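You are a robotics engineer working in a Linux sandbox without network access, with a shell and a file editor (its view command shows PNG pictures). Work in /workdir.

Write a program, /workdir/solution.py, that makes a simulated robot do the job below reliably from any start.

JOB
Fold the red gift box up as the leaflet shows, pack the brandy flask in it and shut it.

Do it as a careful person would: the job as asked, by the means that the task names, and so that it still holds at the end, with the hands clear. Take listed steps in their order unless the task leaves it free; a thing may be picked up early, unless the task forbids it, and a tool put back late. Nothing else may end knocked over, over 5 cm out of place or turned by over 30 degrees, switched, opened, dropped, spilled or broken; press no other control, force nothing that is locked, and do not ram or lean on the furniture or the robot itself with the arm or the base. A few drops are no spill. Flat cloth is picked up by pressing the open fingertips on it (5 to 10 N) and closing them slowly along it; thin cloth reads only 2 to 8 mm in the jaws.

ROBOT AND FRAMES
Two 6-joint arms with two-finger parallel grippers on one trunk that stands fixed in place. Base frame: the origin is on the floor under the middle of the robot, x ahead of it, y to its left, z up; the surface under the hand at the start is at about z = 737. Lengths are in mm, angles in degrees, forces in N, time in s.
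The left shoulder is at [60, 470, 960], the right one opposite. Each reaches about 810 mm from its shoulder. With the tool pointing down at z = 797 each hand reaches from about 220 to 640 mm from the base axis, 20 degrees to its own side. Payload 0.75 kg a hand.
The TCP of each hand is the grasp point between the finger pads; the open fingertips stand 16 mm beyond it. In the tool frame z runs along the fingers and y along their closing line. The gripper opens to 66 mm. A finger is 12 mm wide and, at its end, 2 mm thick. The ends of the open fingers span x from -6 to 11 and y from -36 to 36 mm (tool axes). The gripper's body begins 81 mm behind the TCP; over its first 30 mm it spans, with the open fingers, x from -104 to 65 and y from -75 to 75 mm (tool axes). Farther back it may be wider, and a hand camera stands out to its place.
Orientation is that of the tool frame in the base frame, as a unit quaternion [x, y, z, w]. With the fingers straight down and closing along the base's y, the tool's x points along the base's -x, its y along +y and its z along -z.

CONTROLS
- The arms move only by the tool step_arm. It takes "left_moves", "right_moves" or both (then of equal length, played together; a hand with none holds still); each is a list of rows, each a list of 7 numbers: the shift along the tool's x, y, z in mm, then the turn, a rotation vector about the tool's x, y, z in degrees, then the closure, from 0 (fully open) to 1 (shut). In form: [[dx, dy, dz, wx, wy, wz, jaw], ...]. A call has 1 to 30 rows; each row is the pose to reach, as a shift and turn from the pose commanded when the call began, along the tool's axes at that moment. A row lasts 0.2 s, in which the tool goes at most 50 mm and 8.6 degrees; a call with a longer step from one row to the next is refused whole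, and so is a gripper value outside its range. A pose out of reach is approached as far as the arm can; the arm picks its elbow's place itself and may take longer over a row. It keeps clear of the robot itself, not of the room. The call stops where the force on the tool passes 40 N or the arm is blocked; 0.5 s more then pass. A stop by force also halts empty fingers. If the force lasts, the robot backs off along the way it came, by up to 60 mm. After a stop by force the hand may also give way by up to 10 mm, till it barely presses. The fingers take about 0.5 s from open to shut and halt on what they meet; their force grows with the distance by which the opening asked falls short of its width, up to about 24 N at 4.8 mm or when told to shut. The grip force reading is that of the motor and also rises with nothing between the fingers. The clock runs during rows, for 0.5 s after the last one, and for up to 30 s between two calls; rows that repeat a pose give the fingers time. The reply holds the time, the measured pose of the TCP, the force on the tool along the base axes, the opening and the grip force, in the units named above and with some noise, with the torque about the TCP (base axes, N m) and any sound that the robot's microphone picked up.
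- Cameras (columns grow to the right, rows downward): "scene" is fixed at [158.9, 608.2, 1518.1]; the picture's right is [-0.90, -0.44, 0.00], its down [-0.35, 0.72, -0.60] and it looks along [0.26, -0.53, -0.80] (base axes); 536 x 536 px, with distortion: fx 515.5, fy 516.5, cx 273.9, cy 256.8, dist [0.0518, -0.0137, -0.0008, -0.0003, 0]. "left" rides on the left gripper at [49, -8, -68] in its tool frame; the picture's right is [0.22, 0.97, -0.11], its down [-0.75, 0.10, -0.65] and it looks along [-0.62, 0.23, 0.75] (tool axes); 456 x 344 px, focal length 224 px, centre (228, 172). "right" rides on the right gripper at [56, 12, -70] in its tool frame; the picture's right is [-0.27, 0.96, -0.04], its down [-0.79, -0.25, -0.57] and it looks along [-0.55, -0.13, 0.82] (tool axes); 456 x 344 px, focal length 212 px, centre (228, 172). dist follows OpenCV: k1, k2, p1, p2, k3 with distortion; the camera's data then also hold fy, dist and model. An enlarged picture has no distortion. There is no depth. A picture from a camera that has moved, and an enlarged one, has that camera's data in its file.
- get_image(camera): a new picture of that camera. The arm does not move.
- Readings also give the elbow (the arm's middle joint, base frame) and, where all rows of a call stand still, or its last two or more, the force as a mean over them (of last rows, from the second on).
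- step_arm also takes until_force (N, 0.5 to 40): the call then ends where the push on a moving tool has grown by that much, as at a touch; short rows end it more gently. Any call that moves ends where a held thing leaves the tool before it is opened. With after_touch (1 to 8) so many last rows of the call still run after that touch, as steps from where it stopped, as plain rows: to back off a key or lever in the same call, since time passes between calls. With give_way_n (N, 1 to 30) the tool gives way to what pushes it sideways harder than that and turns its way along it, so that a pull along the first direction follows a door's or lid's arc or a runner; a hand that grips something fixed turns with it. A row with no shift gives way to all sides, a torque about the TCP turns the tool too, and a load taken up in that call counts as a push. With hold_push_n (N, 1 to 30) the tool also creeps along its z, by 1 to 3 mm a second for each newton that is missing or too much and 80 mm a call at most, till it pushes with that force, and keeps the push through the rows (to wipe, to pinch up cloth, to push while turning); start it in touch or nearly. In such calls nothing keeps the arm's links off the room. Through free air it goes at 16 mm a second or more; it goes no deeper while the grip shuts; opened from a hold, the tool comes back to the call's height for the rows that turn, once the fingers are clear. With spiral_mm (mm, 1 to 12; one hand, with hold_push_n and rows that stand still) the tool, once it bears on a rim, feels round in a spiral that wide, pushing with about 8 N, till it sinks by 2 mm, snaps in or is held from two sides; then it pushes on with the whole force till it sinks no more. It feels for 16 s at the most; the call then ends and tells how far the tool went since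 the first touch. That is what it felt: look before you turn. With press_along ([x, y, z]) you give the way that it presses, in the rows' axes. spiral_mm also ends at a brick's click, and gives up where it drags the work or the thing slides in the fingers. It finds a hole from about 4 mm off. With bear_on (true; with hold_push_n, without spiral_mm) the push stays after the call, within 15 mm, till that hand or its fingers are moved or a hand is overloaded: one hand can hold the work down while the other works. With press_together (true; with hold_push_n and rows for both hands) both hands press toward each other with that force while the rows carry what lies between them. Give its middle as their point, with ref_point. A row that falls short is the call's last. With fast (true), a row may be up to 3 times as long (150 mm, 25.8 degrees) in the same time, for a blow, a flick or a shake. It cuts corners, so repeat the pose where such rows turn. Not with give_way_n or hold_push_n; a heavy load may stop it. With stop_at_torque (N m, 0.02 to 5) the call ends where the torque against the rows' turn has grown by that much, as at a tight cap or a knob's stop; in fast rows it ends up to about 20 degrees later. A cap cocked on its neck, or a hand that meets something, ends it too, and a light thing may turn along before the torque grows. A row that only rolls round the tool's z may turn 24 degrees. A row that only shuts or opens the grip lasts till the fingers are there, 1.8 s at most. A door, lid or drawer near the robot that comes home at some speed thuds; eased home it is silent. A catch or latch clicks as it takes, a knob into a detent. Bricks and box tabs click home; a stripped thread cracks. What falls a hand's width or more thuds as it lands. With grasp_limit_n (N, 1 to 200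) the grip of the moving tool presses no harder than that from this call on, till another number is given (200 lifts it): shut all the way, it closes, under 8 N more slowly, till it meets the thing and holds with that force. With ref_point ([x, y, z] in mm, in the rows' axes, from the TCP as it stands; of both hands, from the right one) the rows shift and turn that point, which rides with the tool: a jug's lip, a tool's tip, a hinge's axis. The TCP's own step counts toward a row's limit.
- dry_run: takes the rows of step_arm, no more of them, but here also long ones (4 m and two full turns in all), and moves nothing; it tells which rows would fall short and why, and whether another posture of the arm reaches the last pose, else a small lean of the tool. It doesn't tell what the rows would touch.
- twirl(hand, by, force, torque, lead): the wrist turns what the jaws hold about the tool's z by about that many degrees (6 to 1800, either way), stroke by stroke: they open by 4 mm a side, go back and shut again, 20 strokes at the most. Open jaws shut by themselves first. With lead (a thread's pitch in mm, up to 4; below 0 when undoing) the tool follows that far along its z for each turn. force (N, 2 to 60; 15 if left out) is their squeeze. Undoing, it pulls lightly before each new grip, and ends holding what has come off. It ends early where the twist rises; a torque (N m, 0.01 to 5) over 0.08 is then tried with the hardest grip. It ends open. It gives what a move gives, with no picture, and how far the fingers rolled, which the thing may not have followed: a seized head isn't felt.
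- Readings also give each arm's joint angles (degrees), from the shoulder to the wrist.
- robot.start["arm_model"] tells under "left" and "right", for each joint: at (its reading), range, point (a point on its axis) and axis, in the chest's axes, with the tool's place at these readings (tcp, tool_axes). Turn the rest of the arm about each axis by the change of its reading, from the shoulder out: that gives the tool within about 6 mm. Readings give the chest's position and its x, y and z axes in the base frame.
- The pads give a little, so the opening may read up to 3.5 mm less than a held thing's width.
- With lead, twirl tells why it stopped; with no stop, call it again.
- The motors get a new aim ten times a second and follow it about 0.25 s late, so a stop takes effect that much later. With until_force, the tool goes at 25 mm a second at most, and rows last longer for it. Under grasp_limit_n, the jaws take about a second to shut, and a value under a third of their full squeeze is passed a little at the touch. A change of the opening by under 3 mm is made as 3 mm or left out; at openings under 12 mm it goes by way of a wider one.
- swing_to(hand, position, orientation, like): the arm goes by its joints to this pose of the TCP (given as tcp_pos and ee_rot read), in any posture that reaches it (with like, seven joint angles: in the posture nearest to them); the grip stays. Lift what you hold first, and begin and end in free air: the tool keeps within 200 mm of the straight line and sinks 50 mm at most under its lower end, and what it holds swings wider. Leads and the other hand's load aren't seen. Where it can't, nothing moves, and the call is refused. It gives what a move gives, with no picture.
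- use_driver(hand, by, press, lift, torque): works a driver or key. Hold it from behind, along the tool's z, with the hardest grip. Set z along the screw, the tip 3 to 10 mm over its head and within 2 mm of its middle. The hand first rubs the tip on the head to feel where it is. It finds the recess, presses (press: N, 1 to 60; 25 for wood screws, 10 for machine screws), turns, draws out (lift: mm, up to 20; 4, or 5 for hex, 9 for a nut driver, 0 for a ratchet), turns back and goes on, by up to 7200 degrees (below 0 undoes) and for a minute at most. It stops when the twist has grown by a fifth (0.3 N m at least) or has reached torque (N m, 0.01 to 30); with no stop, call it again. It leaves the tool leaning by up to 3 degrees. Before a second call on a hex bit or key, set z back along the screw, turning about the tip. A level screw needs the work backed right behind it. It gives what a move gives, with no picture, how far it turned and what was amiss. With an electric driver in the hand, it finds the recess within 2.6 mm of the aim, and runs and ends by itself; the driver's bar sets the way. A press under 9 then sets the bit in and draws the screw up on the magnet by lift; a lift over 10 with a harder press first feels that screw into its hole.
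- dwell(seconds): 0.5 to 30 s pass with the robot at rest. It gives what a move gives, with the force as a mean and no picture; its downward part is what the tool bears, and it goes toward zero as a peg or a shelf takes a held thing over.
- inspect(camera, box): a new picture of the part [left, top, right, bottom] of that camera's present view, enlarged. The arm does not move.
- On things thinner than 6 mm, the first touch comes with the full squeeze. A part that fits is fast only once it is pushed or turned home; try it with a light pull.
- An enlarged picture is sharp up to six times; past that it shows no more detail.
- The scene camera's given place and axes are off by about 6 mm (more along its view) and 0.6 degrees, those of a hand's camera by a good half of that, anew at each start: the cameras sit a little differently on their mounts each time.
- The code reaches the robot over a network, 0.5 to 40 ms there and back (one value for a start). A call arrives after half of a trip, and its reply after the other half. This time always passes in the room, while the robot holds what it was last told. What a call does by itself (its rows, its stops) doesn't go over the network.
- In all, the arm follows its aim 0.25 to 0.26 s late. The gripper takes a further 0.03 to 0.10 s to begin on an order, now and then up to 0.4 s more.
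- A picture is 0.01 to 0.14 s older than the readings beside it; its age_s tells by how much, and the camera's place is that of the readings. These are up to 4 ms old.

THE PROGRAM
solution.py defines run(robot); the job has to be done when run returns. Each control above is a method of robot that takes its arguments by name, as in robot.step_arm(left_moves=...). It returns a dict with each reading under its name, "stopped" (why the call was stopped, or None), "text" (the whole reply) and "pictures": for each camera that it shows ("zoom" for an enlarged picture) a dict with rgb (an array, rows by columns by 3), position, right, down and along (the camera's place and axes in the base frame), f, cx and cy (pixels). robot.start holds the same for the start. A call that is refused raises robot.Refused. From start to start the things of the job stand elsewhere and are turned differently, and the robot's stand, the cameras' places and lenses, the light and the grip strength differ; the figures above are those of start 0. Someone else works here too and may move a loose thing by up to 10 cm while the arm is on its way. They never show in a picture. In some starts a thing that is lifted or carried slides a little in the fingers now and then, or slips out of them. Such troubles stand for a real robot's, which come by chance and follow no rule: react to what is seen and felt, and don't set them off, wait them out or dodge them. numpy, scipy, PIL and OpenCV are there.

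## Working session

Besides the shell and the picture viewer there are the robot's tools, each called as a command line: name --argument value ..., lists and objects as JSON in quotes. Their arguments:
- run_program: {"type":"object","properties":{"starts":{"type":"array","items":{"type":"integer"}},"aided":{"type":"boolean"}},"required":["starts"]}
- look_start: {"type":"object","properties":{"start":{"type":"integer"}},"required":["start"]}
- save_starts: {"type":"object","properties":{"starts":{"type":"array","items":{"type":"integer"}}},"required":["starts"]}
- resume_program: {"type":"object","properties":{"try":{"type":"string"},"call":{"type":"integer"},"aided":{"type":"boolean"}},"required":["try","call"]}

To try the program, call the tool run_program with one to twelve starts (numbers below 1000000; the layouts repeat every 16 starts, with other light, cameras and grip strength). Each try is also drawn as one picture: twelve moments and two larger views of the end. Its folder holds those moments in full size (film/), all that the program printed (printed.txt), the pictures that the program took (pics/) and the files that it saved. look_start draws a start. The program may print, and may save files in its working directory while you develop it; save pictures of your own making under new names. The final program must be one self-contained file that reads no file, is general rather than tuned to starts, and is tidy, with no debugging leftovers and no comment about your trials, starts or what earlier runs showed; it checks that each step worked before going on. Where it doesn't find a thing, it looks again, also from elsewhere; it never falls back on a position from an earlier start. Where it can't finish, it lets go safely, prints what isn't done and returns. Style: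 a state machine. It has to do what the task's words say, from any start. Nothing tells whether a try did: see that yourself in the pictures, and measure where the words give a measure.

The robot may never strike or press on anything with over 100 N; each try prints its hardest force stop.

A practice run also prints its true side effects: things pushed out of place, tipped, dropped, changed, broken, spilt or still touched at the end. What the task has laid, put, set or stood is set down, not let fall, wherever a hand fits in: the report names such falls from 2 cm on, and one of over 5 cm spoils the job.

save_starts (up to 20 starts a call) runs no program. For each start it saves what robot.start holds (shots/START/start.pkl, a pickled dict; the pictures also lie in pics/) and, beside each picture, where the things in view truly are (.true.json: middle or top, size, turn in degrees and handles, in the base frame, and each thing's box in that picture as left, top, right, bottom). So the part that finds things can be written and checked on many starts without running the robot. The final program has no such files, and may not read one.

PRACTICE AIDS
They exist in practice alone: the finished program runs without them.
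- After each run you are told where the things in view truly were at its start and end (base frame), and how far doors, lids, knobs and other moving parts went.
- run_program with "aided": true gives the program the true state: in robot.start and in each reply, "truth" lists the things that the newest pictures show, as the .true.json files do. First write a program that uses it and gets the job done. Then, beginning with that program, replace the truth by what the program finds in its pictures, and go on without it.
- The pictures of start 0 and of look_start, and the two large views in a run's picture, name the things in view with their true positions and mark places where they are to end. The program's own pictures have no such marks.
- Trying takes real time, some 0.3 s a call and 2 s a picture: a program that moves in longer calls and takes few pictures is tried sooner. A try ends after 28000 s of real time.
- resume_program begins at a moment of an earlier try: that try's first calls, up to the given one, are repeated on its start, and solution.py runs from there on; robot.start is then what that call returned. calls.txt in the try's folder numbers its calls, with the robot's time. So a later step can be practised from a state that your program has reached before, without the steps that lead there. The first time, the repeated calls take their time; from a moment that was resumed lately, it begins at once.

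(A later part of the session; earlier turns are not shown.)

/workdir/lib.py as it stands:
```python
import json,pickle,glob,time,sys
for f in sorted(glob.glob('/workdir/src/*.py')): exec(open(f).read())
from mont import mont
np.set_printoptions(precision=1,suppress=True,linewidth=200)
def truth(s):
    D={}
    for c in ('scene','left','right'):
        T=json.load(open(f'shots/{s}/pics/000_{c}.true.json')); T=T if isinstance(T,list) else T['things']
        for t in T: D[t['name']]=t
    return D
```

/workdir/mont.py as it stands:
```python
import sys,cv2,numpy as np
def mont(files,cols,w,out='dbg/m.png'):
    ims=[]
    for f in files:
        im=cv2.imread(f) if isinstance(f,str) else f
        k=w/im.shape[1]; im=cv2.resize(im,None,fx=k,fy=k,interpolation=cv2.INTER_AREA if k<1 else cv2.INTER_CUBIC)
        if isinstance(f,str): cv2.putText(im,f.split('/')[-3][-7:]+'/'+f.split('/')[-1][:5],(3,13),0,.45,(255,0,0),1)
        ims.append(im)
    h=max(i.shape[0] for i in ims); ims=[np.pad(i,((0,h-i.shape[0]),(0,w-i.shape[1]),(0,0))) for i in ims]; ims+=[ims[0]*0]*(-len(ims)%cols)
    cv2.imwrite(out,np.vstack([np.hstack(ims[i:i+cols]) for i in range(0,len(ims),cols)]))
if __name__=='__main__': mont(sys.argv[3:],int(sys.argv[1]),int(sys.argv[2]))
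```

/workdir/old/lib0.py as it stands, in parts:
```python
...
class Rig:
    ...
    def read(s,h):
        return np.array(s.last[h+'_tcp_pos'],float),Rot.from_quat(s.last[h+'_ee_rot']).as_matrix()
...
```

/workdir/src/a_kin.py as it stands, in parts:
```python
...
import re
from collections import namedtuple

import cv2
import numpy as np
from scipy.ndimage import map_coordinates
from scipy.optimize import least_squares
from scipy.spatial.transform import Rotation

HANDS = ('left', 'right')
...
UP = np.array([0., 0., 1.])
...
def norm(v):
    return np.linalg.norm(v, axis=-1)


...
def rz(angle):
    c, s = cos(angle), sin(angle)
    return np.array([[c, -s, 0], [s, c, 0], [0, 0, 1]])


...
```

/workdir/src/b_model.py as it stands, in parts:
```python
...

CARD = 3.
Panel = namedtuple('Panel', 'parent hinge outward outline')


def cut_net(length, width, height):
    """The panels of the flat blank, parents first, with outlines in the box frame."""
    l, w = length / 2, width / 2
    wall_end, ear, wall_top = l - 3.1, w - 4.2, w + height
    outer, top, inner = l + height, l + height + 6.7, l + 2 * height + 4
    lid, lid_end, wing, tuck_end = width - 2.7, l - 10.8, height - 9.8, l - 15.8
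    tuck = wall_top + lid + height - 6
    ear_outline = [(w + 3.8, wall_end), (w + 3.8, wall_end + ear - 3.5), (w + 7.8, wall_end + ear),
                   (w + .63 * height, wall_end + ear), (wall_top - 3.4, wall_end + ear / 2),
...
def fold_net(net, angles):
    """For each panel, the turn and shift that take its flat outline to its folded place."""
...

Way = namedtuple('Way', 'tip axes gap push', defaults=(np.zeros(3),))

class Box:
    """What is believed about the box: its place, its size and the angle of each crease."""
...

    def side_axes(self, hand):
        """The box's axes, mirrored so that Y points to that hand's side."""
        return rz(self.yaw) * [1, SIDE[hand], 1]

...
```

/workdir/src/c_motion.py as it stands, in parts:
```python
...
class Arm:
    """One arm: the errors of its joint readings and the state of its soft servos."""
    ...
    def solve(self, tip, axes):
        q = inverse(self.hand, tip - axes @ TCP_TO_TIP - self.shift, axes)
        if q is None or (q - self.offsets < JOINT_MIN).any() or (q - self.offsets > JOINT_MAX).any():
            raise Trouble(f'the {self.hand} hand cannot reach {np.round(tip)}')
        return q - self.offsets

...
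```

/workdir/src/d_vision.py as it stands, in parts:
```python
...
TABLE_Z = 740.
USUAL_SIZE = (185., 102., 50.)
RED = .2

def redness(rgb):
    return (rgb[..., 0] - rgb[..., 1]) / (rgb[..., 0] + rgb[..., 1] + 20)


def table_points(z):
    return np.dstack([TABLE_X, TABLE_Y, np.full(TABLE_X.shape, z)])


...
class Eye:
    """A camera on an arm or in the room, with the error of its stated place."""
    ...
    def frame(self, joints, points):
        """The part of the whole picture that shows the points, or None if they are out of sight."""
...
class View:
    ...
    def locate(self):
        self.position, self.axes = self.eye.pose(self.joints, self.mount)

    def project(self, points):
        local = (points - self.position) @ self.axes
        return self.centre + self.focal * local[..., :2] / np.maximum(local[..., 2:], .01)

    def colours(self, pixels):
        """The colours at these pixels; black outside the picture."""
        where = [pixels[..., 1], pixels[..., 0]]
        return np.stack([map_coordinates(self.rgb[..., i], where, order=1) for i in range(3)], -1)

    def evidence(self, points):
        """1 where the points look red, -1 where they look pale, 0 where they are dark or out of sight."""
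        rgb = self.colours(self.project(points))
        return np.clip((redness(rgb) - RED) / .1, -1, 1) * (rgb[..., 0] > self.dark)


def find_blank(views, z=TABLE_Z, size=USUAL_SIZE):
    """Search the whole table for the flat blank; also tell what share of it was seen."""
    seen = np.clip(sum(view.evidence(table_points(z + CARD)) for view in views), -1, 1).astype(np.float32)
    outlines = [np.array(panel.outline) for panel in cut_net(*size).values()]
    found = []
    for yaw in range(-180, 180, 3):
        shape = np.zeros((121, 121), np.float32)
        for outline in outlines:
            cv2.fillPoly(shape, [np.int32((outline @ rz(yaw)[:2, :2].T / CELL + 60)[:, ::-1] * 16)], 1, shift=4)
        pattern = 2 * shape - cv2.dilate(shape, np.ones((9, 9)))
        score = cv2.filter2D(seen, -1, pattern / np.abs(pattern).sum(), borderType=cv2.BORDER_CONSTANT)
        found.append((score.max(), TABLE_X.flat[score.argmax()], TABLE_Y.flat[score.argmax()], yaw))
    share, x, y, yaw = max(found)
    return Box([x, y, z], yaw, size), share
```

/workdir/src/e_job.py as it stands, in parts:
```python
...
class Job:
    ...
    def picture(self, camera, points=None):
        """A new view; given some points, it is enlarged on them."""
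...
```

run_program --starts '[1,2,6,7,9,12]' --aided true

```text
start 1: the program ran to its end; ended at 173 s after 86 calls; force stops 0; side effects: none; picture: runs/066_start1/film.png
truly, at the start (base frame, mm): red gift box middle [386.0, -28.0, 744.0], turned -104.0 degrees; brandy flask middle [417.0, -240.0, 755.0], turned -163.0 degrees; red gift box inside top [390.0, -29.0, 745.0], turned -104.0 degrees; red gift box left front ear middle [345.0, 97.0, 744.0], turned to -0.0 degrees (shut 90.0, open 0.0); red gift box left outer wall middle [414.0, 85.0, 744.0], turned to -0.0 degrees (shut 90.0, open 0.0); red gift box left wall top middle [420.0, 110.0, 744.0], turned to 0.0 degrees (shut 90.0, open 0.0); red gift box left inner wall middle [426.0, 134.0, 744.0], turned to 0.0 degrees (shut 90.0, open 0.0); red gift box front wall middle [317.0, -11.0, 744.0], turned to 0.0 degrees (shut 90.0, open 0.0); red gift box left back ear middle [481.0, 63.0, 744.0], turned to 0.0 degrees (shut 90.0, open 0.0); red gift box back wall middle [456.0, -46.0, 744.0], turned to -0.0 degrees (shut 90.0, open 0.0); red gift box left lid wing middle [548.0, 33.0, 744.0], turned to 0.0 degrees (shut 90.0, open 0.0); red gift box right inner wall middle [346.0, -191.0, 744.0], turned to 0.0 degrees (shut 90.0, open 0.0); red gift box right front ear middle [291.0, -120.0, 744.0], turned to -0.0 degrees (shut 90.0, open 0.0); red gift box right back ear middle [427.0, -154.0, 744.0], turned to 0.0 degrees (shut 90.0, open 0.0); red gift box right wall top middle [352.0, -167.0, 744.0], turned to 0.0 degrees (shut 90.0, open 0.0); red gift box right outer wall middle [358.0, -142.0, 744.0], turned to -0.0 degrees (shut 90.0, open 0.0)
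truly, at the end (base frame, mm): red gift box middle [386.0, -28.0, 744.0], turned -104.0 degrees; brandy flask middle [417.0, -240.0, 755.0], turned -163.0 degrees; red gift box inside top [390.0, -29.0, 745.0], turned -104.0 degrees; red gift box right inner wall middle [346.0, -191.0, 744.0], turned to 0.0 degrees (shut 90.0, open 0.0); red gift box right wall top middle [352.0, -167.0, 744.0], turned to 0.0 degrees (shut 90.0, open 0.0); red gift box right back ear middle [427.0, -154.0, 744.0], turned to 0.0 degrees (shut 90.0, open 0.0); red gift box right lid wing middle [500.0, -158.0, 744.0], turned to 0.0 degrees (shut 90.0, open 0.0); red gift box right outer wall middle [358.0, -142.0, 744.0], turned to -0.0 degrees (shut 90.0, open 0.0); red gift box right front ear middle [291.0, -120.0, 744.0], turned to -0.0 degrees (shut 90.0, open 0.0); red gift box back wall middle [456.0, -46.0, 744.0], turned to -0.0 degrees (shut 90.0, open 0.0); red gift box lid middle [523.0, -62.0, 744.0], turned to -0.0 degrees (shut 90.0, open 0.0); red gift box tuck flap middle [588.0, -79.0, 744.0], turned to -0.0 degrees (shut 90.0, open 0.0); red gift box front wall middle [317.0, -11.0, 744.0], turned to 0.0 degrees (shut 90.0, open 0.0); red gift box left inner wall middle [426.0, 134.0, 744.0], turned to 0.0 degrees (shut 90.0, open 0.0); red gift box left front ear middle [345.0, 97.0, 744.0], turned to -0.0 degrees (shut 90.0, open 0.0); red gift box left wall top middle [420.0, 110.0, 744.0], turned to 0.0 degrees (shut 90.0, open 0.0)
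truly, parts that move: red gift box left front ear turns from 90 (shut) to 0 (open) degrees: -0 at the start, -0 to -0 on the way, -0 at the end; red gift box left outer wall turns from 90 (shut) to 0 (open) degrees: -0 at the start, -0 to -0 on the way, -0 at the end; red gift box left wall top turns from 90 (shut) to 0 (open) degrees: 0 at the start, 0 to 0 on the way, 0 at the end; red gift box left inner wall turns from 90 (shut) to 0 (open) degrees: 0 at the start, 0 to 0 on the way, 0 at the end; red gift box front wall turns from 90 (shut) to 0 (open) degrees: 0 at the start, 0 to 0 on the way, 0 at the end; red gift box left back ear turns from 90 (shut) to 0 (open) degrees: 0 at the start, 0 to 0 on the way, 0 at the end; red gift box back wall turns from 90 (shut) to 0 (open) degrees: -0 at the start, -0 to -0 on the way, -0 at the end; red gift box left lid wing turns from 90 (shut) to 0 (open) degrees: 0 at the start, 0 to 0 on the way, 0 at the end

start 2: the program ran to its end; ended at 114 s after 70 calls; force stops 0; side effects: none; picture: runs/066_start2/film.png
truly, at the start (base frame, mm): red gift box middle [344.0, 239.0, 746.0], turned -71.0 degrees; brandy flask middle [519.0, -239.0, 757.0], turned -21.0 degrees; red gift box inside top [348.0, 240.0, 748.0], turned -71.0 degrees; red gift box front wall middle [266.0, 213.0, 746.0], turned to 0.0 degrees (shut 90.0, open 0.0); red gift box back wall middle [423.0, 265.0, 746.0], turned to -0.0 degrees (shut 90.0, open 0.0); red gift box left outer wall middle [307.0, 349.0, 746.0], turned to -0.0 degrees (shut 90.0, open 0.0); red gift box right front ear middle [302.0, 110.0, 746.0], turned to -0.0 degrees (shut 90.0, open 0.0); red gift box left front ear middle [233.0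, 317.0, 746.0], turned to -0.0 degrees (shut 90.0, open 0.0); red gift box right outer wall middle [381.0, 129.0, 746.0], turned to -0.0 degrees (shut 90.0, open 0.0); red gift box left back ear middle [386.0, 368.0, 746.0], turned to 0.0 degrees (shut 90.0, open 0.0); red gift box right inner wall middle [400.0, 72.0, 746.0], turned to -0.0 degrees (shut 90.0, open 0.0); red gift box left wall top middle [298.0, 378.0, 746.0], turned to -0.0 degrees (shut 90.0, open 0.0); red gift box right back ear middle [456.0, 161.0, 746.0], turned to 0.0 degrees (shut 90.0, open 0.0); red gift box right wall top middle [391.0, 100.0, 746.0], turned to -0.0 degrees (shut 90.0, open 0.0); red gift box left inner wall middle [288.0, 406.0, 746.0], turned to -0.0 degrees (shut 90.0, open 0.0); red gift box lid middle [499.0, 291.0, 746.0], turned to -0.0 degrees (shut 90.0, open 0.0)
truly, at the end (base frame, mm): red gift box middle [344.0, 239.0, 746.0], turned -71.0 degrees; brandy flask middle [519.0, -239.0, 757.0], turned -21.0 degrees; red gift box inside top [348.0, 240.0, 748.0], turned -71.0 degrees; red gift box left wall top middle [298.0, 378.0, 746.0], turned to -0.0 degrees (shut 90.0, open 0.0); red gift box left inner wall middle [288.0, 406.0, 746.0], turned to -0.0 degrees (shut 90.0, open 0.0); red gift box left outer wall middle [307.0, 349.0, 746.0], turned to -0.0 degrees (shut 90.0, open 0.0); red gift box left back ear middle [386.0, 368.0, 746.0], turned to 0.0 degrees (shut 90.0, open 0.0); red gift box left front ear middle [233.0, 317.0, 746.0], turned to -0.0 degrees (shut 90.0, open 0.0); red gift box left lid wing middle [470.0, 383.0, 746.0], turned to 0.0 degrees (shut 90.0, open 0.0); red gift box back wall middle [423.0, 265.0, 746.0], turned to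 -0.0 degrees (shut 90.0, open 0.0); red gift box front wall middle [266.0, 213.0, 746.0], turned to 0.0 degrees (shut 90.0, open 0.0); red gift box lid middle [499.0, 291.0, 746.0], turned to -0.0 degrees (shut 90.0, open 0.0); red gift box tuck flap middle [572.0, 315.0, 746.0], turned to -0.0 degrees (shut 90.0, open 0.0); red gift box right back ear middle [456.0, 161.0, 746.0], turned to 0.0 degrees (shut 90.0, open 0.0); red gift box right outer wall middle [381.0, 129.0, 746.0], turned to -0.0 degrees (shut 90.0, open 0.0); red gift box right lid wing middle [531.0, 199.0, 746.0], turned to 0.0 degrees (shut 90.0, open 0.0)
truly, parts that move: red gift box front wall turns from 90 (shut) to 0 (open) degrees: 0 at the start, 0 to 0 on the way, 0 at the end; red gift box back wall turns from 90 (shut) to 0 (open) degrees: -0 at the start, -0 to -0 on the way, -0 at the end; red gift box left outer wall turns from 90 (shut) to 0 (open) degrees: -0 at the start, -0 to -0 on the way, -0 at the end; red gift box right front ear turns from 90 (shut) to 0 (open) degrees: -0 at the start, -0 to -0 on the way, -0 at the end; red gift box left front ear turns from 90 (shut) to 0 (open) degrees: -0 at the start, -0 to -0 on the way, -0 at the end; red gift box right outer wall turns from 90 (shut) to 0 (open) degrees: -0 at the start, -0 to -0 on the way, -0 at the end; red gift box left back ear turns from 90 (shut) to 0 (open) degrees: 0 at the start, 0 to 0 on the way, 0 at the end; red gift box right inner wall turns from 90 (shut) to 0 (open) degrees: -0 at the start, -0 to -0 on the way, -0 at the end

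start 6: the program ran to its end; ended at 145 s after 78 calls; force stops 0; side effects: none; picture: runs/066_start6/film.png
truly, at the start (base frame, mm): red gift box middle [430.0, 172.0, 734.0], turned -68.0 degrees; brandy flask middle [504.0, -69.0, 745.0], turned 79.0 degrees; red gift box inside top [434.0, 174.0, 736.0], turned -68.0 degrees; red gift box right front ear middle [405.0, 41.0, 734.0], turned to -0.0 degrees (shut 90.0, open 0.0); red gift box left wall top middle [377.0, 307.0, 734.0], turned to 0.0 degrees (shut 90.0, open 0.0); red gift box left inner wall middle [368.0, 331.0, 734.0], turned to 0.0 degrees (shut 90.0, open 0.0); red gift box left outer wall middle [387.0, 282.0, 734.0], turned to -0.0 degrees (shut 90.0, open 0.0); red gift box left front ear middle [322.0, 250.0, 734.0], turned to -0.0 degrees (shut 90.0, open 0.0); red gift box right inner wall middle [493.0, 14.0, 734.0], turned to 0.0 degrees (shut 90.0, open 0.0); red gift box right wall top middle [484.0, 38.0, 734.0], turned to 0.0 degrees (shut 90.0, open 0.0); red gift box right outer wall middle [474.0, 63.0, 734.0], turned to -0.0 degrees (shut 90.0, open 0.0); red gift box left back ear middle [456.0, 303.0, 734.0], turned to 0.0 degrees (shut 90.0, open 0.0); red gift box front wall middle [362.0, 146.0, 734.0], turned to 0.0 degrees (shut 90.0, open 0.0); red gift box back wall middle [499.0, 200.0, 734.0], turned to -0.0 degrees (shut 90.0, open 0.0); red gift box left lid wing middle [530.0, 319.0, 734.0], turned to 0.0 degrees (shut 90.0, open 0.0); red gift box lid middle [565.0, 226.0, 734.0], turned to -0.0 degrees (shut 90.0, open 0.0)
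truly, at the end (base frame, mm): red gift box middle [430.0, 172.0, 734.0], turned -68.0 degrees; brandy flask middle [504.0, -69.0, 745.0], turned 79.0 degrees; red gift box inside top [434.0, 174.0, 736.0], turned -68.0 degrees; red gift box right inner wall middle [493.0, 14.0, 734.0], turned to 0.0 degrees (shut 90.0, open 0.0); red gift box right front ear middle [405.0, 41.0, 734.0], turned to -0.0 degrees (shut 90.0, open 0.0); red gift box right wall top middle [484.0, 38.0, 734.0], turned to 0.0 degrees (shut 90.0, open 0.0); red gift box right outer wall middle [474.0, 63.0, 734.0], turned to -0.0 degrees (shut 90.0, open 0.0); red gift box right back ear middle [539.0, 94.0, 734.0], turned to 0.0 degrees (shut 90.0, open 0.0); red gift box left inner wall middle [368.0, 331.0, 734.0], turned to 0.0 degrees (shut 90.0, open 0.0); red gift box left wall top middle [377.0, 307.0, 734.0], turned to 0.0 degrees (shut 90.0, open 0.0); red gift box left outer wall middle [387.0, 282.0, 734.0], turned to -0.0 degrees (shut 90.0, open 0.0); red gift box front wall middle [362.0, 146.0, 734.0], turned to 0.0 degrees (shut 90.0, open 0.0); red gift box left front ear middle [322.0, 250.0, 734.0], turned to -0.0 degrees (shut 90.0, open 0.0); red gift box left back ear middle [456.0, 303.0, 734.0], turned to 0.0 degrees (shut 90.0, open 0.0); red gift box left lid wing middle [530.0, 319.0, 734.0], turned to 0.0 degrees (shut 90.0, open 0.0); red gift box right lid wing middle [603.0, 134.0, 734.0], turned to 0.0 degrees (shut 90.0, open 0.0)
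truly, parts that move: red gift box right front ear turns from 90 (shut) to 0 (open) degrees: -0 at the start, -0 to -0 on the way, -0 at the end; red gift box left wall top turns from 90 (shut) to 0 (open) degrees: 0 at the start, 0 to 0 on the way, 0 at the end; red gift box left inner wall turns from 90 (shut) to 0 (open) degrees: 0 at the start, 0 to 0 on the way, 0 at the end; red gift box left outer wall turns from 90 (shut) to 0 (open) degrees: -0 at the start, -0 to -0 on the way, -0 at the end; red gift box left front ear turns from 90 (shut) to 0 (open) degrees: -0 at the start, -0 to -0 on the way, -0 at the end; red gift box right inner wall turns from 90 (shut) to 0 (open) degrees: 0 at the start, 0 to 0 on the way, 0 at the end; red gift box right wall top turns from 90 (shut) to 0 (open) degrees: 0 at the start, 0 to 0 on the way, 0 at the end; red gift box right outer wall turns from 90 (shut) to 0 (open) degrees: -0 at the start, -0 to -0 on the way, -0 at the end

start 7: the program ran to its end; ended at 188 s after 94 calls; force stops 0; side effects: none; picture: runs/066_start7/film.png
truly, at the start (base frame, mm): red gift box middle [256.0, 6.0, 746.0], turned -129.0 degrees; brandy flask middle [244.0, -251.0, 757.0], turned -52.0 degrees; red gift box inside top [259.0, 4.0, 747.0], turned -129.0 degrees; red gift box back wall middle [312.0, -40.0, 746.0], turned to -0.0 degrees (shut 90.0, open 0.0); red gift box left outer wall middle [330.0, 96.0, 746.0], turned to -0.0 degrees (shut 90.0, open 0.0); red gift box front wall middle [201.0, 51.0, 746.0], turned to 0.0 degrees (shut 90.0, open 0.0); red gift box left back ear middle [380.0, 46.0, 746.0], turned to 0.0 degrees (shut 90.0, open 0.0); red gift box left front ear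 middle [271.0, 136.0, 746.0], turned to -0.0 degrees (shut 90.0, open 0.0); red gift box left wall top middle [348.0, 118.0, 746.0], turned to 0.0 degrees (shut 90.0, open 0.0); red gift box lid middle [366.0, -84.0, 746.0], turned to -0.0 degrees (shut 90.0, open 0.0); red gift box tuck flap middle [417.0, -127.0, 746.0], turned to -0.0 degrees (shut 90.0, open 0.0); red gift box left inner wall middle [365.0, 138.0, 746.0], turned to 0.0 degrees (shut 90.0, open 0.0); red gift box left lid wing middle [429.0, -9.0, 746.0], turned to 0.0 degrees (shut 90.0, open 0.0); red gift box right outer wall middle [182.0, -85.0, 746.0], turned to -0.0 degrees (shut 90.0, open 0.0); red gift box right back ear middle [241.0, -124.0, 746.0], turned to 0.0 degrees (shut 90.0, open 0.0); red gift box right lid wing middle [304.0, -161.0, 746.0], turned to 0.0 degrees (shut 90.0, open 0.0)
truly, at the end (base frame, mm): red gift box middle [256.0, 6.0, 746.0], turned -129.0 degrees; brandy flask middle [244.0, -251.0, 757.0], turned -52.0 degrees; red gift box inside top [259.0, 4.0, 747.0], turned -129.0 degrees; red gift box right lid wing middle [304.0, -161.0, 746.0], turned to 0.0 degrees (shut 90.0, open 0.0); red gift box right back ear middle [241.0, -124.0, 746.0], turned to 0.0 degrees (shut 90.0, open 0.0); red gift box right inner wall middle [147.0, -127.0, 746.0], turned to 0.0 degrees (shut 90.0, open 0.0); red gift box right wall top middle [164.0, -106.0, 746.0], turned to 0.0 degrees (shut 90.0, open 0.0); red gift box right outer wall middle [182.0, -85.0, 746.0], turned to -0.0 degrees (shut 90.0, open 0.0); red gift box tuck flap middle [417.0, -127.0, 746.0], turned to -0.0 degrees (shut 90.0, open 0.0); red gift box lid middle [366.0, -84.0, 746.0], turned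 to -0.0 degrees (shut 90.0, open 0.0); red gift box back wall middle [312.0, -40.0, 746.0], turned to -0.0 degrees (shut 90.0, open 0.0); red gift box left inner wall middle [365.0, 138.0, 746.0], turned to 0.0 degrees (shut 90.0, open 0.0); red gift box left front ear middle [271.0, 136.0, 746.0], turned to -0.0 degrees (shut 90.0, open 0.0); red gift box left wall top middle [348.0, 118.0, 746.0], turned to 0.0 degrees (shut 90.0, open 0.0); red gift box left lid wing middle [429.0, -9.0, 746.0], turned to 0.0 degrees (shut 90.0, open 0.0); red gift box left outer wall middle [330.0, 96.0, 746.0], turned to -0.0 degrees (shut 90.0, open 0.0)
truly, parts that move: red gift box back wall turns from 90 (shut) to 0 (open) degrees: -0 at the start, -0 to -0 on the way, -0 at the end; red gift box left outer wall turns from 90 (shut) to 0 (open) degrees: -0 at the start, -0 to -0 on the way, -0 at the end; red gift box front wall turns from 90 (shut) to 0 (open) degrees: 0 at the start, 0 to 0 on the way, 0 at the end; red gift box left back ear turns from 90 (shut) to 0 (open) degrees: 0 at the start, 0 to 0 on the way, 0 at the end; red gift box left front ear turns from 90 (shut) to 0 (open) degrees: -0 at the start, -0 to -0 on the way, -0 at the end; red gift box left wall top turns from 90 (shut) to 0 (open) degrees: 0 at the start, 0 to 0 on the way, 0 at the end; red gift box lid turns from 90 (shut) to 0 (open) degrees: -0 at the start, -0 to -0 on the way, -0 at the end; red gift box tuck flap turns from 90 (shut) to 0 (open) degrees: -0 at the start, -0 to -0 on the way, -0 at the end

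start 9: the program ran to its end; ended at 151 s after 79 calls; force stops 0; side effects: none; picture: runs/066_start9/film.png
truly, at the start (base frame, mm): red gift box middle [356.0, 178.0, 739.0], turned -134.0 degrees; brandy flask middle [286.0, -142.0, 750.0], turned -27.0 degrees; red gift box inside top [359.0, 175.0, 741.0], turned -134.0 degrees; red gift box left inner wall middle [475.0, 302.0, 739.0], turned to 0.0 degrees (shut 90.0, open 0.0); red gift box left wall top middle [455.0, 281.0, 739.0], turned to -0.0 degrees (shut 90.0, open 0.0); red gift box right back ear middle [337.0, 44.0, 739.0], turned to 0.0 degrees (shut 90.0, open 0.0); red gift box left front ear middle [374.0, 312.0, 739.0], turned to -0.0 degrees (shut 90.0, open 0.0); red gift box right inner wall middle [236.0, 54.0, 739.0], turned to 0.0 degrees (shut 90.0, open 0.0); red gift box left outer wall middle [435.0, 261.0, 739.0], turned to -0.0 degrees (shut 90.0, open 0.0); red gift box right wall top middle [256.0, 74.0, 739.0], turned to -0.0 degrees (shut 90.0, open 0.0); red gift box right outer wall middle [276.0, 95.0, 739.0], turned to -0.0 degrees (shut 90.0, open 0.0); red gift box right lid wing middle [405.0, -4.0, 739.0], turned to 0.0 degrees (shut 90.0, open 0.0); red gift box left back ear middle [489.0, 202.0, 739.0], turned to 0.0 degrees (shut 90.0, open 0.0); red gift box front wall middle [297.0, 234.0, 739.0], turned to 0.0 degrees (shut 90.0, open 0.0); red gift box right front ear middle [222.0, 154.0, 739.0], turned to -0.0 degrees (shut 90.0, open 0.0); red gift box back wall middle [414.0, 121.0, 739.0], turned to -0.0 degrees (shut 90.0, open 0.0)
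truly, at the end (base frame, mm): red gift box middle [356.0, 178.0, 739.0], turned -134.0 degrees; brandy flask middle [286.0, -142.0, 750.0], turned -27.0 degrees; red gift box inside top [359.0, 175.0, 741.0], turned -134.0 degrees; red gift box right lid wing middle [405.0, -4.0, 739.0], turned to 0.0 degrees (shut 90.0, open 0.0); red gift box left front ear middle [374.0, 312.0, 739.0], turned to -0.0 degrees (shut 90.0, open 0.0); red gift box right back ear middle [337.0, 44.0, 739.0], turned to 0.0 degrees (shut 90.0, open 0.0); red gift box right inner wall middle [236.0, 54.0, 739.0], turned to 0.0 degrees (shut 90.0, open 0.0); red gift box right wall top middle [256.0, 74.0, 739.0], turned to -0.0 degrees (shut 90.0, open 0.0); red gift box front wall middle [297.0, 234.0, 739.0], turned to 0.0 degrees (shut 90.0, open 0.0); red gift box left wall top middle [455.0, 281.0, 739.0], turned to -0.0 degrees (shut 90.0, open 0.0); red gift box left outer wall middle [435.0, 261.0, 739.0], turned to -0.0 degrees (shut 90.0, open 0.0); red gift box left inner wall middle [475.0, 302.0, 739.0], turned to 0.0 degrees (shut 90.0, open 0.0); red gift box right outer wall middle [276.0, 95.0, 739.0], turned to -0.0 degrees (shut 90.0, open 0.0); red gift box tuck flap middle [526.0, 14.0, 739.0], turned to -0.0 degrees (shut 90.0, open 0.0); red gift box lid middle [471.0, 66.0, 739.0], turned to -0.0 degrees (shut 90.0, open 0.0); red gift box left back ear middle [489.0, 202.0, 739.0], turned to 0.0 degrees (shut 90.0, open 0.0)
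truly, parts that move: red gift box left inner wall turns from 90 (shut) to 0 (open) degrees: 0 at the start, 0 to 0 on the way, 0 at the end; red gift box left wall top turns from 90 (shut) to 0 (open) degrees: -0 at the start, -0 to -0 on the way, -0 at the end; red gift box right back ear turns from 90 (shut) to 0 (open) degrees: 0 at the start, 0 to 0 on the way, 0 at the end; red gift box left front ear turns from 90 (shut) to 0 (open) degrees: -0 at the start, -0 to -0 on the way, -0 at the end; red gift box right inner wall turns from 90 (shut) to 0 (open) degrees: 0 at the start, 0 to 0 on the way, 0 at the end; red gift box left outer wall turns from 90 (shut) to 0 (open) degrees: -0 at the start, -0 to -0 on the way, -0 at the end; red gift box right wall top turns from 90 (shut) to 0 (open) degrees: -0 at the start, -0 to -0 on the way, -0 at the end; red gift box right outer wall turns from 90 (shut) to 0 (open) degrees: -0 at the start, -0 to -0 on the way, -0 at the end

start 12: the program ran to its end; ended at 149 s after 79 calls; force stops 0; side effects: none; picture: runs/066_start12/film.png
truly, at the start (base frame, mm): red gift box middle [405.0, 159.0, 737.0], turned -65.0 degrees; brandy flask middle [466.0, -223.0, 748.0], turned -19.0 degrees; red gift box inside top [409.0, 161.0, 738.0], turned -65.0 degrees; red gift box right front ear middle [379.0, 28.0, 737.0], turned to -0.0 degrees (shut 90.0, open 0.0); red gift box left outer wall middle [356.0, 265.0, 737.0], turned to -0.0 degrees (shut 90.0, open 0.0); red gift box left wall top middle [344.0, 293.0, 737.0], turned to -0.0 degrees (shut 90.0, open 0.0); red gift box left back ear middle [430.0, 291.0, 737.0], turned to 0.0 degrees (shut 90.0, open 0.0); red gift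 box right inner wall middle [478.0, 0.0, 737.0], turned to -0.0 degrees (shut 90.0, open 0.0); red gift box left inner wall middle [332.0, 319.0, 737.0], turned to -0.0 degrees (shut 90.0, open 0.0); red gift box right wall top middle [466.0, 26.0, 737.0], turned to -0.0 degrees (shut 90.0, open 0.0); red gift box left front ear middle [289.0, 226.0, 737.0], turned to -0.0 degrees (shut 90.0, open 0.0); red gift box back wall middle [477.0, 192.0, 737.0], turned to -0.0 degrees (shut 90.0, open 0.0); red gift box right outer wall middle [453.0, 53.0, 737.0], turned to -0.0 degrees (shut 90.0, open 0.0); red gift box front wall middle [333.0, 126.0, 737.0], turned to 0.0 degrees (shut 90.0, open 0.0); red gift box left lid wing middle [508.0, 314.0, 737.0], turned to 0.0 degrees (shut 90.0, open 0.0); red gift box lid middle [548.0, 225.0, 737.0], turned to -0.0 degrees (shut 90.0, open 0.0)
truly, at the end (base frame, mm): red gift box middle [405.0, 159.0, 737.0], turned -65.0 degrees; brandy flask middle [466.0, -223.0, 748.0], turned -19.0 degrees; red gift box inside top [409.0, 161.0, 738.0], turned -65.0 degrees; red gift box left inner wall middle [332.0, 319.0, 737.0], turned to -0.0 degrees (shut 90.0, open 0.0); red gift box left wall top middle [344.0, 293.0, 737.0], turned to -0.0 degrees (shut 90.0, open 0.0); red gift box left outer wall middle [356.0, 265.0, 737.0], turned to -0.0 degrees (shut 90.0, open 0.0); red gift box left back ear middle [430.0, 291.0, 737.0], turned to 0.0 degrees (shut 90.0, open 0.0); red gift box right inner wall middle [478.0, 0.0, 737.0], turned to -0.0 degrees (shut 90.0, open 0.0); red gift box left lid wing middle [508.0, 314.0, 737.0], turned to 0.0 degrees (shut 90.0, open 0.0); red gift box right front ear middle [379.0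, 28.0, 737.0], turned to -0.0 degrees (shut 90.0, open 0.0); red gift box right wall top middle [466.0, 26.0, 737.0], turned to -0.0 degrees (shut 90.0, open 0.0); red gift box back wall middle [477.0, 192.0, 737.0], turned to -0.0 degrees (shut 90.0, open 0.0); red gift box right outer wall middle [453.0, 53.0, 737.0], turned to -0.0 degrees (shut 90.0, open 0.0); red gift box front wall middle [333.0, 126.0, 737.0], turned to 0.0 degrees (shut 90.0, open 0.0); red gift box lid middle [548.0, 225.0, 737.0], turned to -0.0 degrees (shut 90.0, open 0.0)
truly, parts that move: red gift box right front ear turns from 90 (shut) to 0 (open) degrees: -0 at the start, -0 to -0 on the way, -0 at the end; red gift box left outer wall turns from 90 (shut) to 0 (open) degrees: -0 at the start, -0 to -0 on the way, -0 at the end; red gift box left wall top turns from 90 (shut) to 0 (open) degrees: -0 at the start, -0 to -0 on the way, -0 at the end; red gift box left back ear turns from 90 (shut) to 0 (open) degrees: 0 at the start, 0 to 0 on the way, 0 at the end; red gift box right inner wall turns from 90 (shut) to 0 (open) degrees: -0 at the start, -0 to -0 on the way, -0 at the end; red gift box left inner wall turns from 90 (shut) to 0 (open) degrees: -0 at the start, -0 to -0 on the way, -0 at the end; red gift box right wall top turns from 90 (shut) to 0 (open) degrees: -0 at the start, -0 to -0 on the way, -0 at the end; red gift box left front ear turns from 90 (shut) to 0 (open) degrees: -0 at the start, -0 to -0 on the way, -0 at the end
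```

```bash
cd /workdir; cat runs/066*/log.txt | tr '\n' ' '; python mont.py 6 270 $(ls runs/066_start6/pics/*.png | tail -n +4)
```

```text
left 10 right 12 left 11 right 9 left 12 right 7 left 11 right 9 left 12 right 12 left 11 right 9 
```

View /workdir/dbg/m.png

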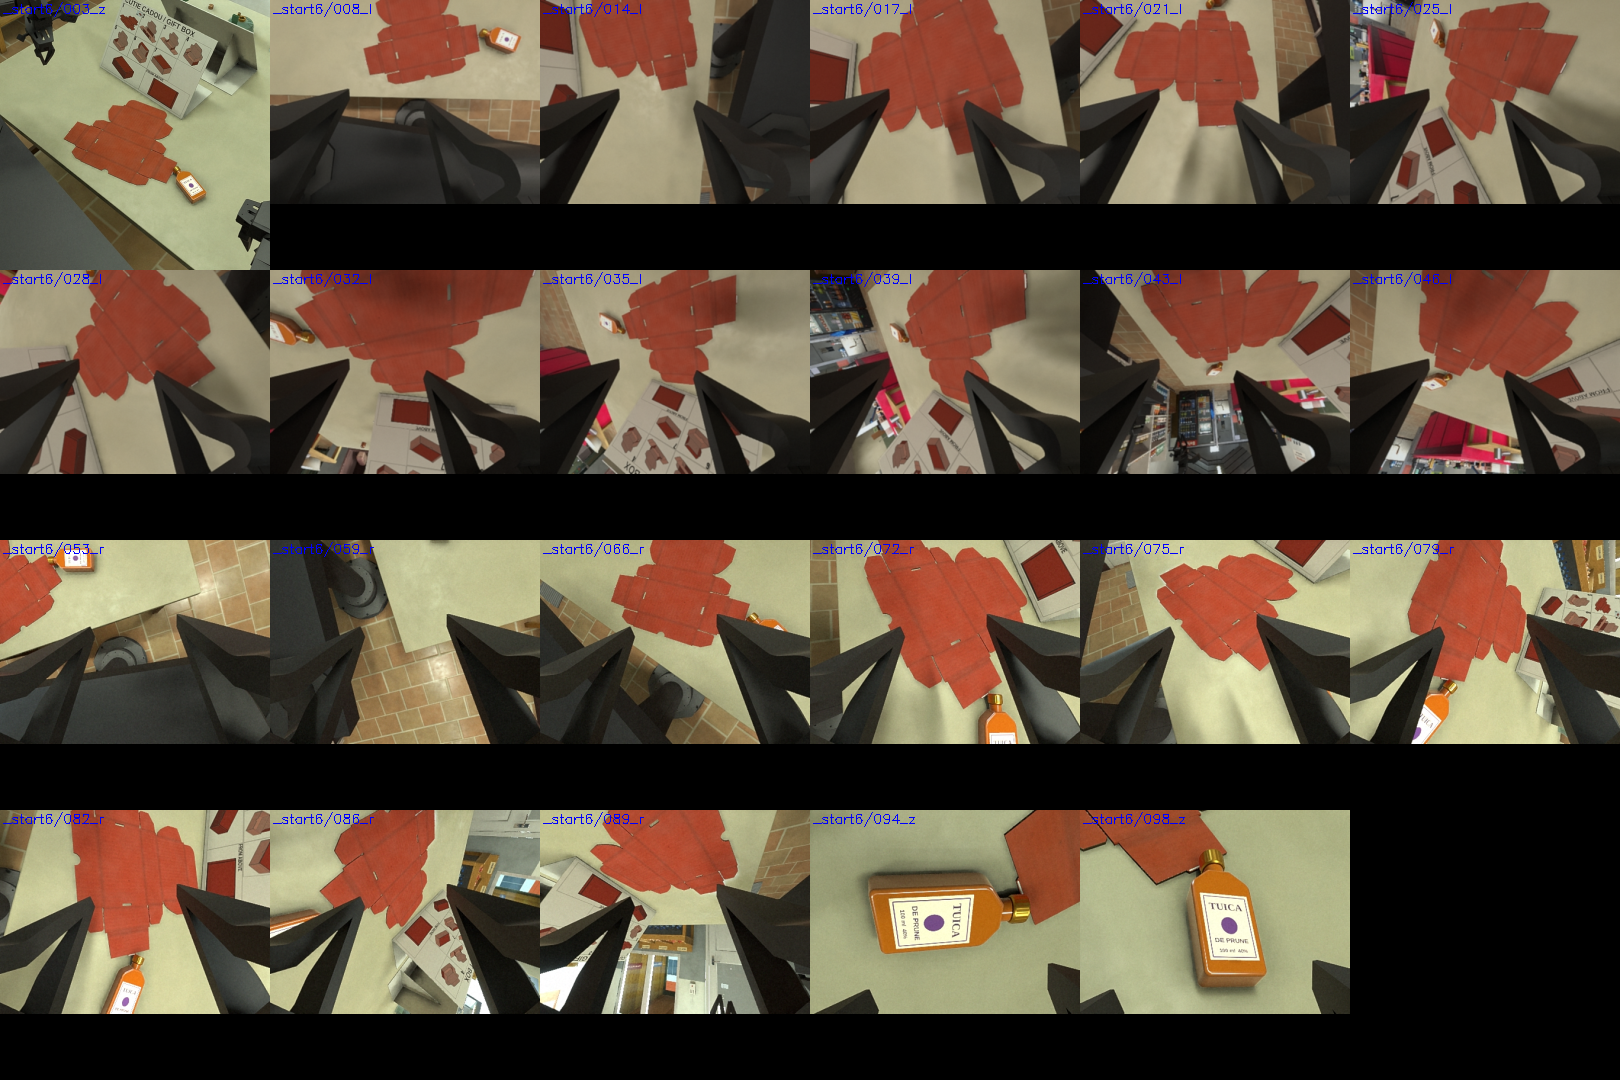

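```bash
cd /workdir && python - <<'E'
s=open('src/a_kin.py').read()
s=s.replace("from collections import namedtuple\n","from collections import namedtuple\nfrom functools import lru_cache\n").replace("from scipy.ndimage import map_coordinates\nfrom scipy.optimize import least_squares\n","")
open('src/a_kin.py','w').write(s)
s=open('src/b_model.py').read()
s=s.replace("def cut_net(","@lru_cache(16)\ndef cut_net(").replace("CARD = 3.\n","CARD = 3.\nUSUAL_SIZE = (185., 102., 50.)\n")
s=s.replace('''Way = namedtuple(''','''@lru_cache(16)
def net_bounds(*size):
    """For each panel, the lines that bound it: inside is where (x, y, 1) times each of them is negative."""
    net = cut_net(*size)
    lines = np.tile([0., 0., -1.], (len(net), 10, 1))
    for panel_lines, panel in zip(lines, net.values()):
        hull = ConvexHull(panel.outline).equations
        panel_lines[:len(hull)] = hull
    return lines


@lru_cache(16)
def net_rim(*size):
    """Points all round each flat panel: its number, the point and the outward direction there."""
    rows = []
    for number, (panel, usual) in enumerate(zip(cut_net(*size).values(), cut_net(*USUAL_SIZE).values())):
        corners = np.array(panel.outline)
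        sides = np.roll(corners, -1, 0) - corners
        winding = np.sign(np.sum(corners[:, 0] * sides[:, 1] - corners[:, 1] * sides[:, 0]))
        for corner, side, count in zip(corners, sides, norm(np.roll(usual.outline, -1, 0) - usual.outline) // 7):
            outward = winding * side[::-1] * [1, -1] / norm(side)
            rows += [(number, *(corner + side * (i + .5) / count), 0, *outward, 0) for i in range(int(count))]
    rows = np.array(rows)
    return rows[:, 0].astype(int), rows[:, 1:4], rows[:, 4:]


Rim = namedtuple('Rim', 'panels points outward normals')
Way = namedtuple(''')
s=s.replace('''    def side_axes(self, hand):''','''    def places(self):
        """The axes and the origin of each folded panel in the base frame."""
        axes, shifts = zip(*fold_net(cut_net(*self.size), self.angles).values())
        return rz(self.yaw) @ np.array(axes), self.origin + np.array(shifts) @ rz(self.yaw).T

    def rim(self):
        panels, points, outward = net_rim(*self.size)
        axes, shifts = (part[panels] for part in self.places())
        return Rim(panels, np.einsum('nij,nj->ni', axes, points) + shifts,
                   np.einsum('nij,nj->ni', axes, outward), axes[:, :, 2])

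    def hits(self, eye, points, own):
        """How far from the eye the ray to each point first meets a panel other than its own."""
        axes, shifts = self.places()
        starts = (eye - shifts)[:, None] @ axes
        rays = (points - eye) / norm(points - eye)[:, None] @ axes
        lengths = -starts[..., 2] / (rays[..., 2] + 1e-9)
        spots = starts + rays * lengths[..., None] + UP
        met = ((spots @ net_bounds(*self.size).transpose(0, 2, 1)).max(2) < 0) & (lengths > 0)
        return np.where(met & (np.arange(len(axes))[:, None] != own), lengths, np.inf).min(0)

    def side_axes(self, hand):''')
open('src/b_model.py','w').write(s)
s=open('src/a_kin.py').read()
s=s.replace("from scipy.spatial.transform","from scipy.spatial import ConvexHull\nfrom scipy.spatial.transform")
open('src/a_kin.py','w').write(s)
s=open('src/d_vision.py').read().replace("USUAL_SIZE = (185., 102., 50.)\n","")
a=s.index('    def colours'); b=s.index('def find_blank')
s=s[:a]+'''    def colours(self, pixels):
        """The colours at a grid of pixels; black outside the picture."""
        return cv2.remap(self.rgb, np.clip(pixels, -9, 9999).astype(np.float32), None, cv2.INTER_LINEAR)

    def evidence(self, pixels):
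        """1 where the picture is red, -1 where it is pale, 0 where it is dark or at an end."""
        rgb = self.colours(pixels)
        return np.clip((redness(rgb) - RED) / .1, -1, 1) * (rgb[..., 0] > self.dark)


Match = namedtuple('Match', 'numbers lifts pixels normals weights')


def match_box(view, box, reach):
    """For each visible point of the box's rim, the edge in the picture within `reach` mm of it."""
    rim = box.rim()
    lifts = rim.normals * CARD / 2 * np.sign(np.sum((view.position - rim.points) * rim.normals, 1))[:, None]
    points = rim.points + lifts
    pixels, depths = view.project(points), (points - view.position) @ view.axes[:, 2]
    shown = (depths > 40) & (pixels > 0).all(1) & (pixels < view.rgb.shape[1::-1]).all(1)
    shown &= np.isinf(box.hits(view.position, rim.points + 5 * rim.outward, rim.panels))
    shown &= box.hits(view.position, points, rim.panels) > norm(points - view.position) - 2
    numbers = np.flatnonzero(shown)
    if len(numbers) < 2:
        return None
    points, pixels, scales = points[shown], pixels[shown], depths[shown] / view.focal
    along = view.project(points + np.cross(rim.normals, rim.outward)[shown]) - pixels
    normals = along[:, ::-1] * [1, -1] / norm(along)[:, None]
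    normals *= np.sign(np.sum((view.project(points + rim.outward[shown]) - pixels) * normals, 1))[:, None]
    strides = normals * np.maximum(reach / scales / 20, .5)[:, None]
    line = pixels[:, None] + strides[:, None] * np.arange(-22, 23)[:, None]
    margin = (normals * (2 + 2 / scales)[:, None])[:, None]
    tint = view.colours(line) @ [1, -1.1, 0]
    drops = tint[:, :-2] - tint[:, 2:]
    fitting = (view.evidence(line - margin) > 0) & (view.evidence(line + 1.5 * margin) < 0)
    scores = drops[:, 1:-1] * fitting[:, 2:-2] / (1 + (np.arange(-20, 21) / 25) ** 2)
    best, rows = scores.argmax(1), np.arange(len(line))
    before, peak, after = (drops[rows, best + i] for i in range(3))
    steps = best - 20 + np.clip((after - before) / np.maximum(4 * peak - 2 * before - 2 * after, 1e-6), -1, 1)
    found = scores.max(1) > 4
    parts = (numbers, lifts[shown], pixels + strides * steps[:, None], normals * scales[:, None], 1 / (1 + scales ** 2 / 2))
    return Match(*(part[found] for part in parts))


def fit(views, build, match, values, spreads, reaches):
    """Adjust the values until the thing built from them lies on the edges in the pictures.

    Returns the values, how uncertain each still is, and the misses in each view that shows the thing.
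    """
    moved = np.zeros(len(values))
    for reach in reaches:
        thing = build(values + moved * spreads)
        matches = {view: found for view in views if (found := match(view, thing, reach))}

        def misses(change):
            points = build(values + (moved + change) * spreads).rim().points
            return [np.sum((view.project(points[m.numbers] + m.lifts) - m.pixels) * m.normals, 1)
                    for view, m in matches.items()]

        miss = np.concatenate([[], *misses(0)])
        slopes = np.column_stack([np.concatenate([[], *misses(change)]) - miss for change in np.eye(len(values)) / 100]) * 100
        change = np.zeros(len(values))
        for _ in range(8):
            weights = np.concatenate([[], *(m.weights for m in matches.values())])
            weights /= (4 + reach ** 2 / 8) * (1 + ((miss + slopes @ change) / (reach / 4)) ** 2) ** 2
            firmness = (slopes.T * weights) @ slopes + np.eye(len(values))
            change = -np.linalg.solve(firmness, slopes.T @ (weights * miss) + moved)
        moved += change
    return values + moved * spreads, spreads * np.sqrt(np.diag(np.linalg.inv(firmness))), dict(zip(matches, misses(0)))


def calibrate(views, eyes, blank):
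    """Fit the errors of both arms and of all cameras, and the flat blank's place and size, to the pictures."""
    errors = [eye.error for eye in eyes.values()]
    spreads = [np.repeat([3, .4] if eye.arm else [8, .7], 3) for eye in eyes.values()]
    for hand in HANDS:
        errors += [eyes[hand].arm.offsets, eyes[hand].arm.shift]
        spreads += [[2, 1, 1, 4, 2, 4], [3, 3, 3]]

    def build(values):
        for error, part in zip(errors, np.split(values[7:], np.cumsum([len(error) for error in errors]))):
            error[:] = part
        for view in views:
            view.locate()
        return Box(values[:3], values[3], values[4:7])

    values, _, misses = fit(views, build, match_box, np.concatenate([blank.origin, [blank.yaw], blank.size, *errors]),
                            np.concatenate([[20, 20, 8, 5, 8, 7, 4], *spreads]), (60, 50, 40, 30, 20, 14, 10, 6, 4, 4))
    return build(values), misses


'''+s[b:].replace("view.evidence(table_points(z + CARD))","view.evidence(view.project(table_points(z + CARD)))")
open('src/d_vision.py','w').write(s)
E
cat >> lib.py <<'E'
def load(d):
    start,rec,T=pickle.load(open(d+'/rec.pkl','rb')); eyes={c:Eye(c,start,Arm(c) if c in HANDS else None) for c in (*HANDS,'scene')}
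    return eyes,[eyes[c].view(p,q) for c,p,q,*_ in rec],T
E
cat > t10.py <<'E'
exec(open('lib.py').read())
for d in sorted(glob.glob('runs/066*')):
    eyes,V,T=load(d); b=T['red gift box']; t=time.time()
    B,sh=find_blank([e.first for e in eyes.values()]); B,M=calibrate(V[:-2],eyes,B)
    print(d[9:],B.origin-b['centre']+[0,0,1.5],round(B.yaw-b['yaw']-90,1),B.size,b['size'][:2],round(time.time()-t,1),'s')
    print('  ',' '.join(f'{len(m)}:{np.median(np.abs(m)):.1f}' for m in M.values() if len(m)))
    for h in HANDS: print('  ',eyes[h].arm.offsets,eyes[h].arm.shift,eyes[h].error)
    for v in V: v.locate()
    pickle.dump((eyes,V,T,B),open(f'dbg/cal_{d[14:]}.pkl','wb'))
E
python t10.py
```

```text
start1 [-3.7  0.6 -2.3] -0.0 [189.2  98.1  45.2] [188.0, 98.0] 2.0 s
   182:0.2 165:0.6 52:0.4 119:0.2 132:0.4 171:0.2 138:0.2 129:0.3 156:0.4 135:0.2 134:0.2 123:0.4 97:0.9 112:0.3 112:0.3 165:0.7 127:0.2 123:0.2 88:0.5 165:0.4 124:0.4 134:0.5 108:0.5
   [ 1.   0.  -0.1 -2.9  1.1 -3.5] [-0.1  1.1 -1.2] [-4.6  2.5  3.8 -0.2  0.1 -0.1]
   [-2.3  0.1  0.1  6.6  0.8 -4.9] [-0.7 -2.6  1.7] [-1.8 -1.4  5.1 -0.3  0.  -0. ]
start12 [ 0.7 -0.8  0.1] -0.7 [179.9 104.9  53.5] [179.0, 105.0] 1.8 s
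   125:0.3 107:0.4 108:0.5 93:0.3 147:0.3 135:0.3 103:0.3 96:0.3 128:0.3 117:0.3 128:0.2 106:0.3 85:0.2 121:0.3 142:0.2 160:0.2 123:0.4 123:0.3 125:0.4 126:0.3
   [ 0.1  0.2 -0.5 -0.9 -0.2 -2.6] [-1.2  0.4 -1.3] [-2.4 -1.2  5.3 -0.1 -0.1  0. ]
   [-0.6 -0.1  0.2  1.2  0.4 -2.7] [0.3 0.1 1.1] [ 1.6  0.2  1.5 -0.2 -0.1 -0. ]
start2 [ 4.6  3.4 -0.5] -0.5 [177.6 110.3  54.5] [177.0, 111.0] 1.7 s
   170:0.2 122:0.4 117:0.4 95:0.4 57:0.4 62:0.2 100:0.3 85:0.3 76:0.4 124:0.4 96:0.3 86:0.2 99:0.4 99:0.5 162:0.3 148:0.5 124:0.3 141:0.4 130:0.3
   [-0.6  0.2 -0.1  3.  -1.5 -1.5] [-1.2 -0.9 -0.4] [-4.   3.3  3.5 -0.1 -0.4 -0.1]
   [-0.5 -0.2 -0.3  2.3 -0.9  0.1] [ 0.6  1.2 -0.3] [-0.3  1.5  0.3  0.1  0.1 -0. ]
start6 [-1.7 -0.3  2.3] -0.5 [188.9  99.4  46.7] [188.0, 100.0] 1.8 s
   180:0.2 139:0.8 118:0.7 120:0.3 169:0.3 180:0.4 139:0.3 120:0.2 164:0.4 137:0.3 144:0.3 129:0.2 77:0.4 135:0.3 139:0.2 164:0.3 132:0.2 123:0.4 135:0.3 133:0.2
   [-1.  -0.   0.1  3.   0.   1.4] [-0.8 -2.   1. ] [ 0.3  2.1  3.  -0.1 -0.2 -0. ]
   [ 0.6  0.  -0.4 -1.4  0.8  0.8] [ 0.3  1.7 -0. ] [-2.2  4.6  1.8  0.2  0.1 -0.1]
start7 [ 2.4 -1.7 -1.5] -1.0 [184.8  94.1  48.3] [185.0, 95.0] 2.0 s
   108:0.3 127:0.3 47:0.2 71:0.3 52:0.1 78:0.4 106:0.3 80:0.2 96:0.3 117:0.2 118:0.4 90:0.2 82:0.3 130:0.4 57:0.3 75:0.3 85:0.3 120:0.3 112:0.2 113:0.3 97:0.2 126:0.3 133:0.3 102:0.3 101:0.3
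   [-0.7 -0.2  0.1  0.1 -2.3 -1.7] [-1.6 -0.  -0.7] [ 1.5 -0.6 -1.   0.2  0.2 -0. ]
   [-0.5  0.1 -0.2 -0.   0.9 -1.1] [0.7 0.5 0.1] [-3.   2.1 -1.7 -0.1  0.1 -0.1]
start9 [-1.1 -0.7 -0.4] 0.2 [177.6 109.6  51.3] [178.0, 111.0] 1.8 s
   158:0.3 150:0.4 121:0.3 124:0.3 163:0.4 123:0.3 147:0.3 99:0.3 141:0.5 128:0.4 139:0.5 103:0.4 118:0.4 160:0.4 117:0.3 164:0.3 141:0.4 139:0.3 133:0.4 131:0.4
   [ 0.6  0.  -0.1 -1.7  0.8  1.1] [ 0.9 -0.1 -0.2] [ 3.9 -2.6  2.4  0.1 -0.2  0. ]
   [-0.1 -0.1  0.3  0.9 -0.8  2.7] [-0.6 -0.3  0. ] [ 3.1 -0.3  1.6  0.1  0.2  0. ]
```

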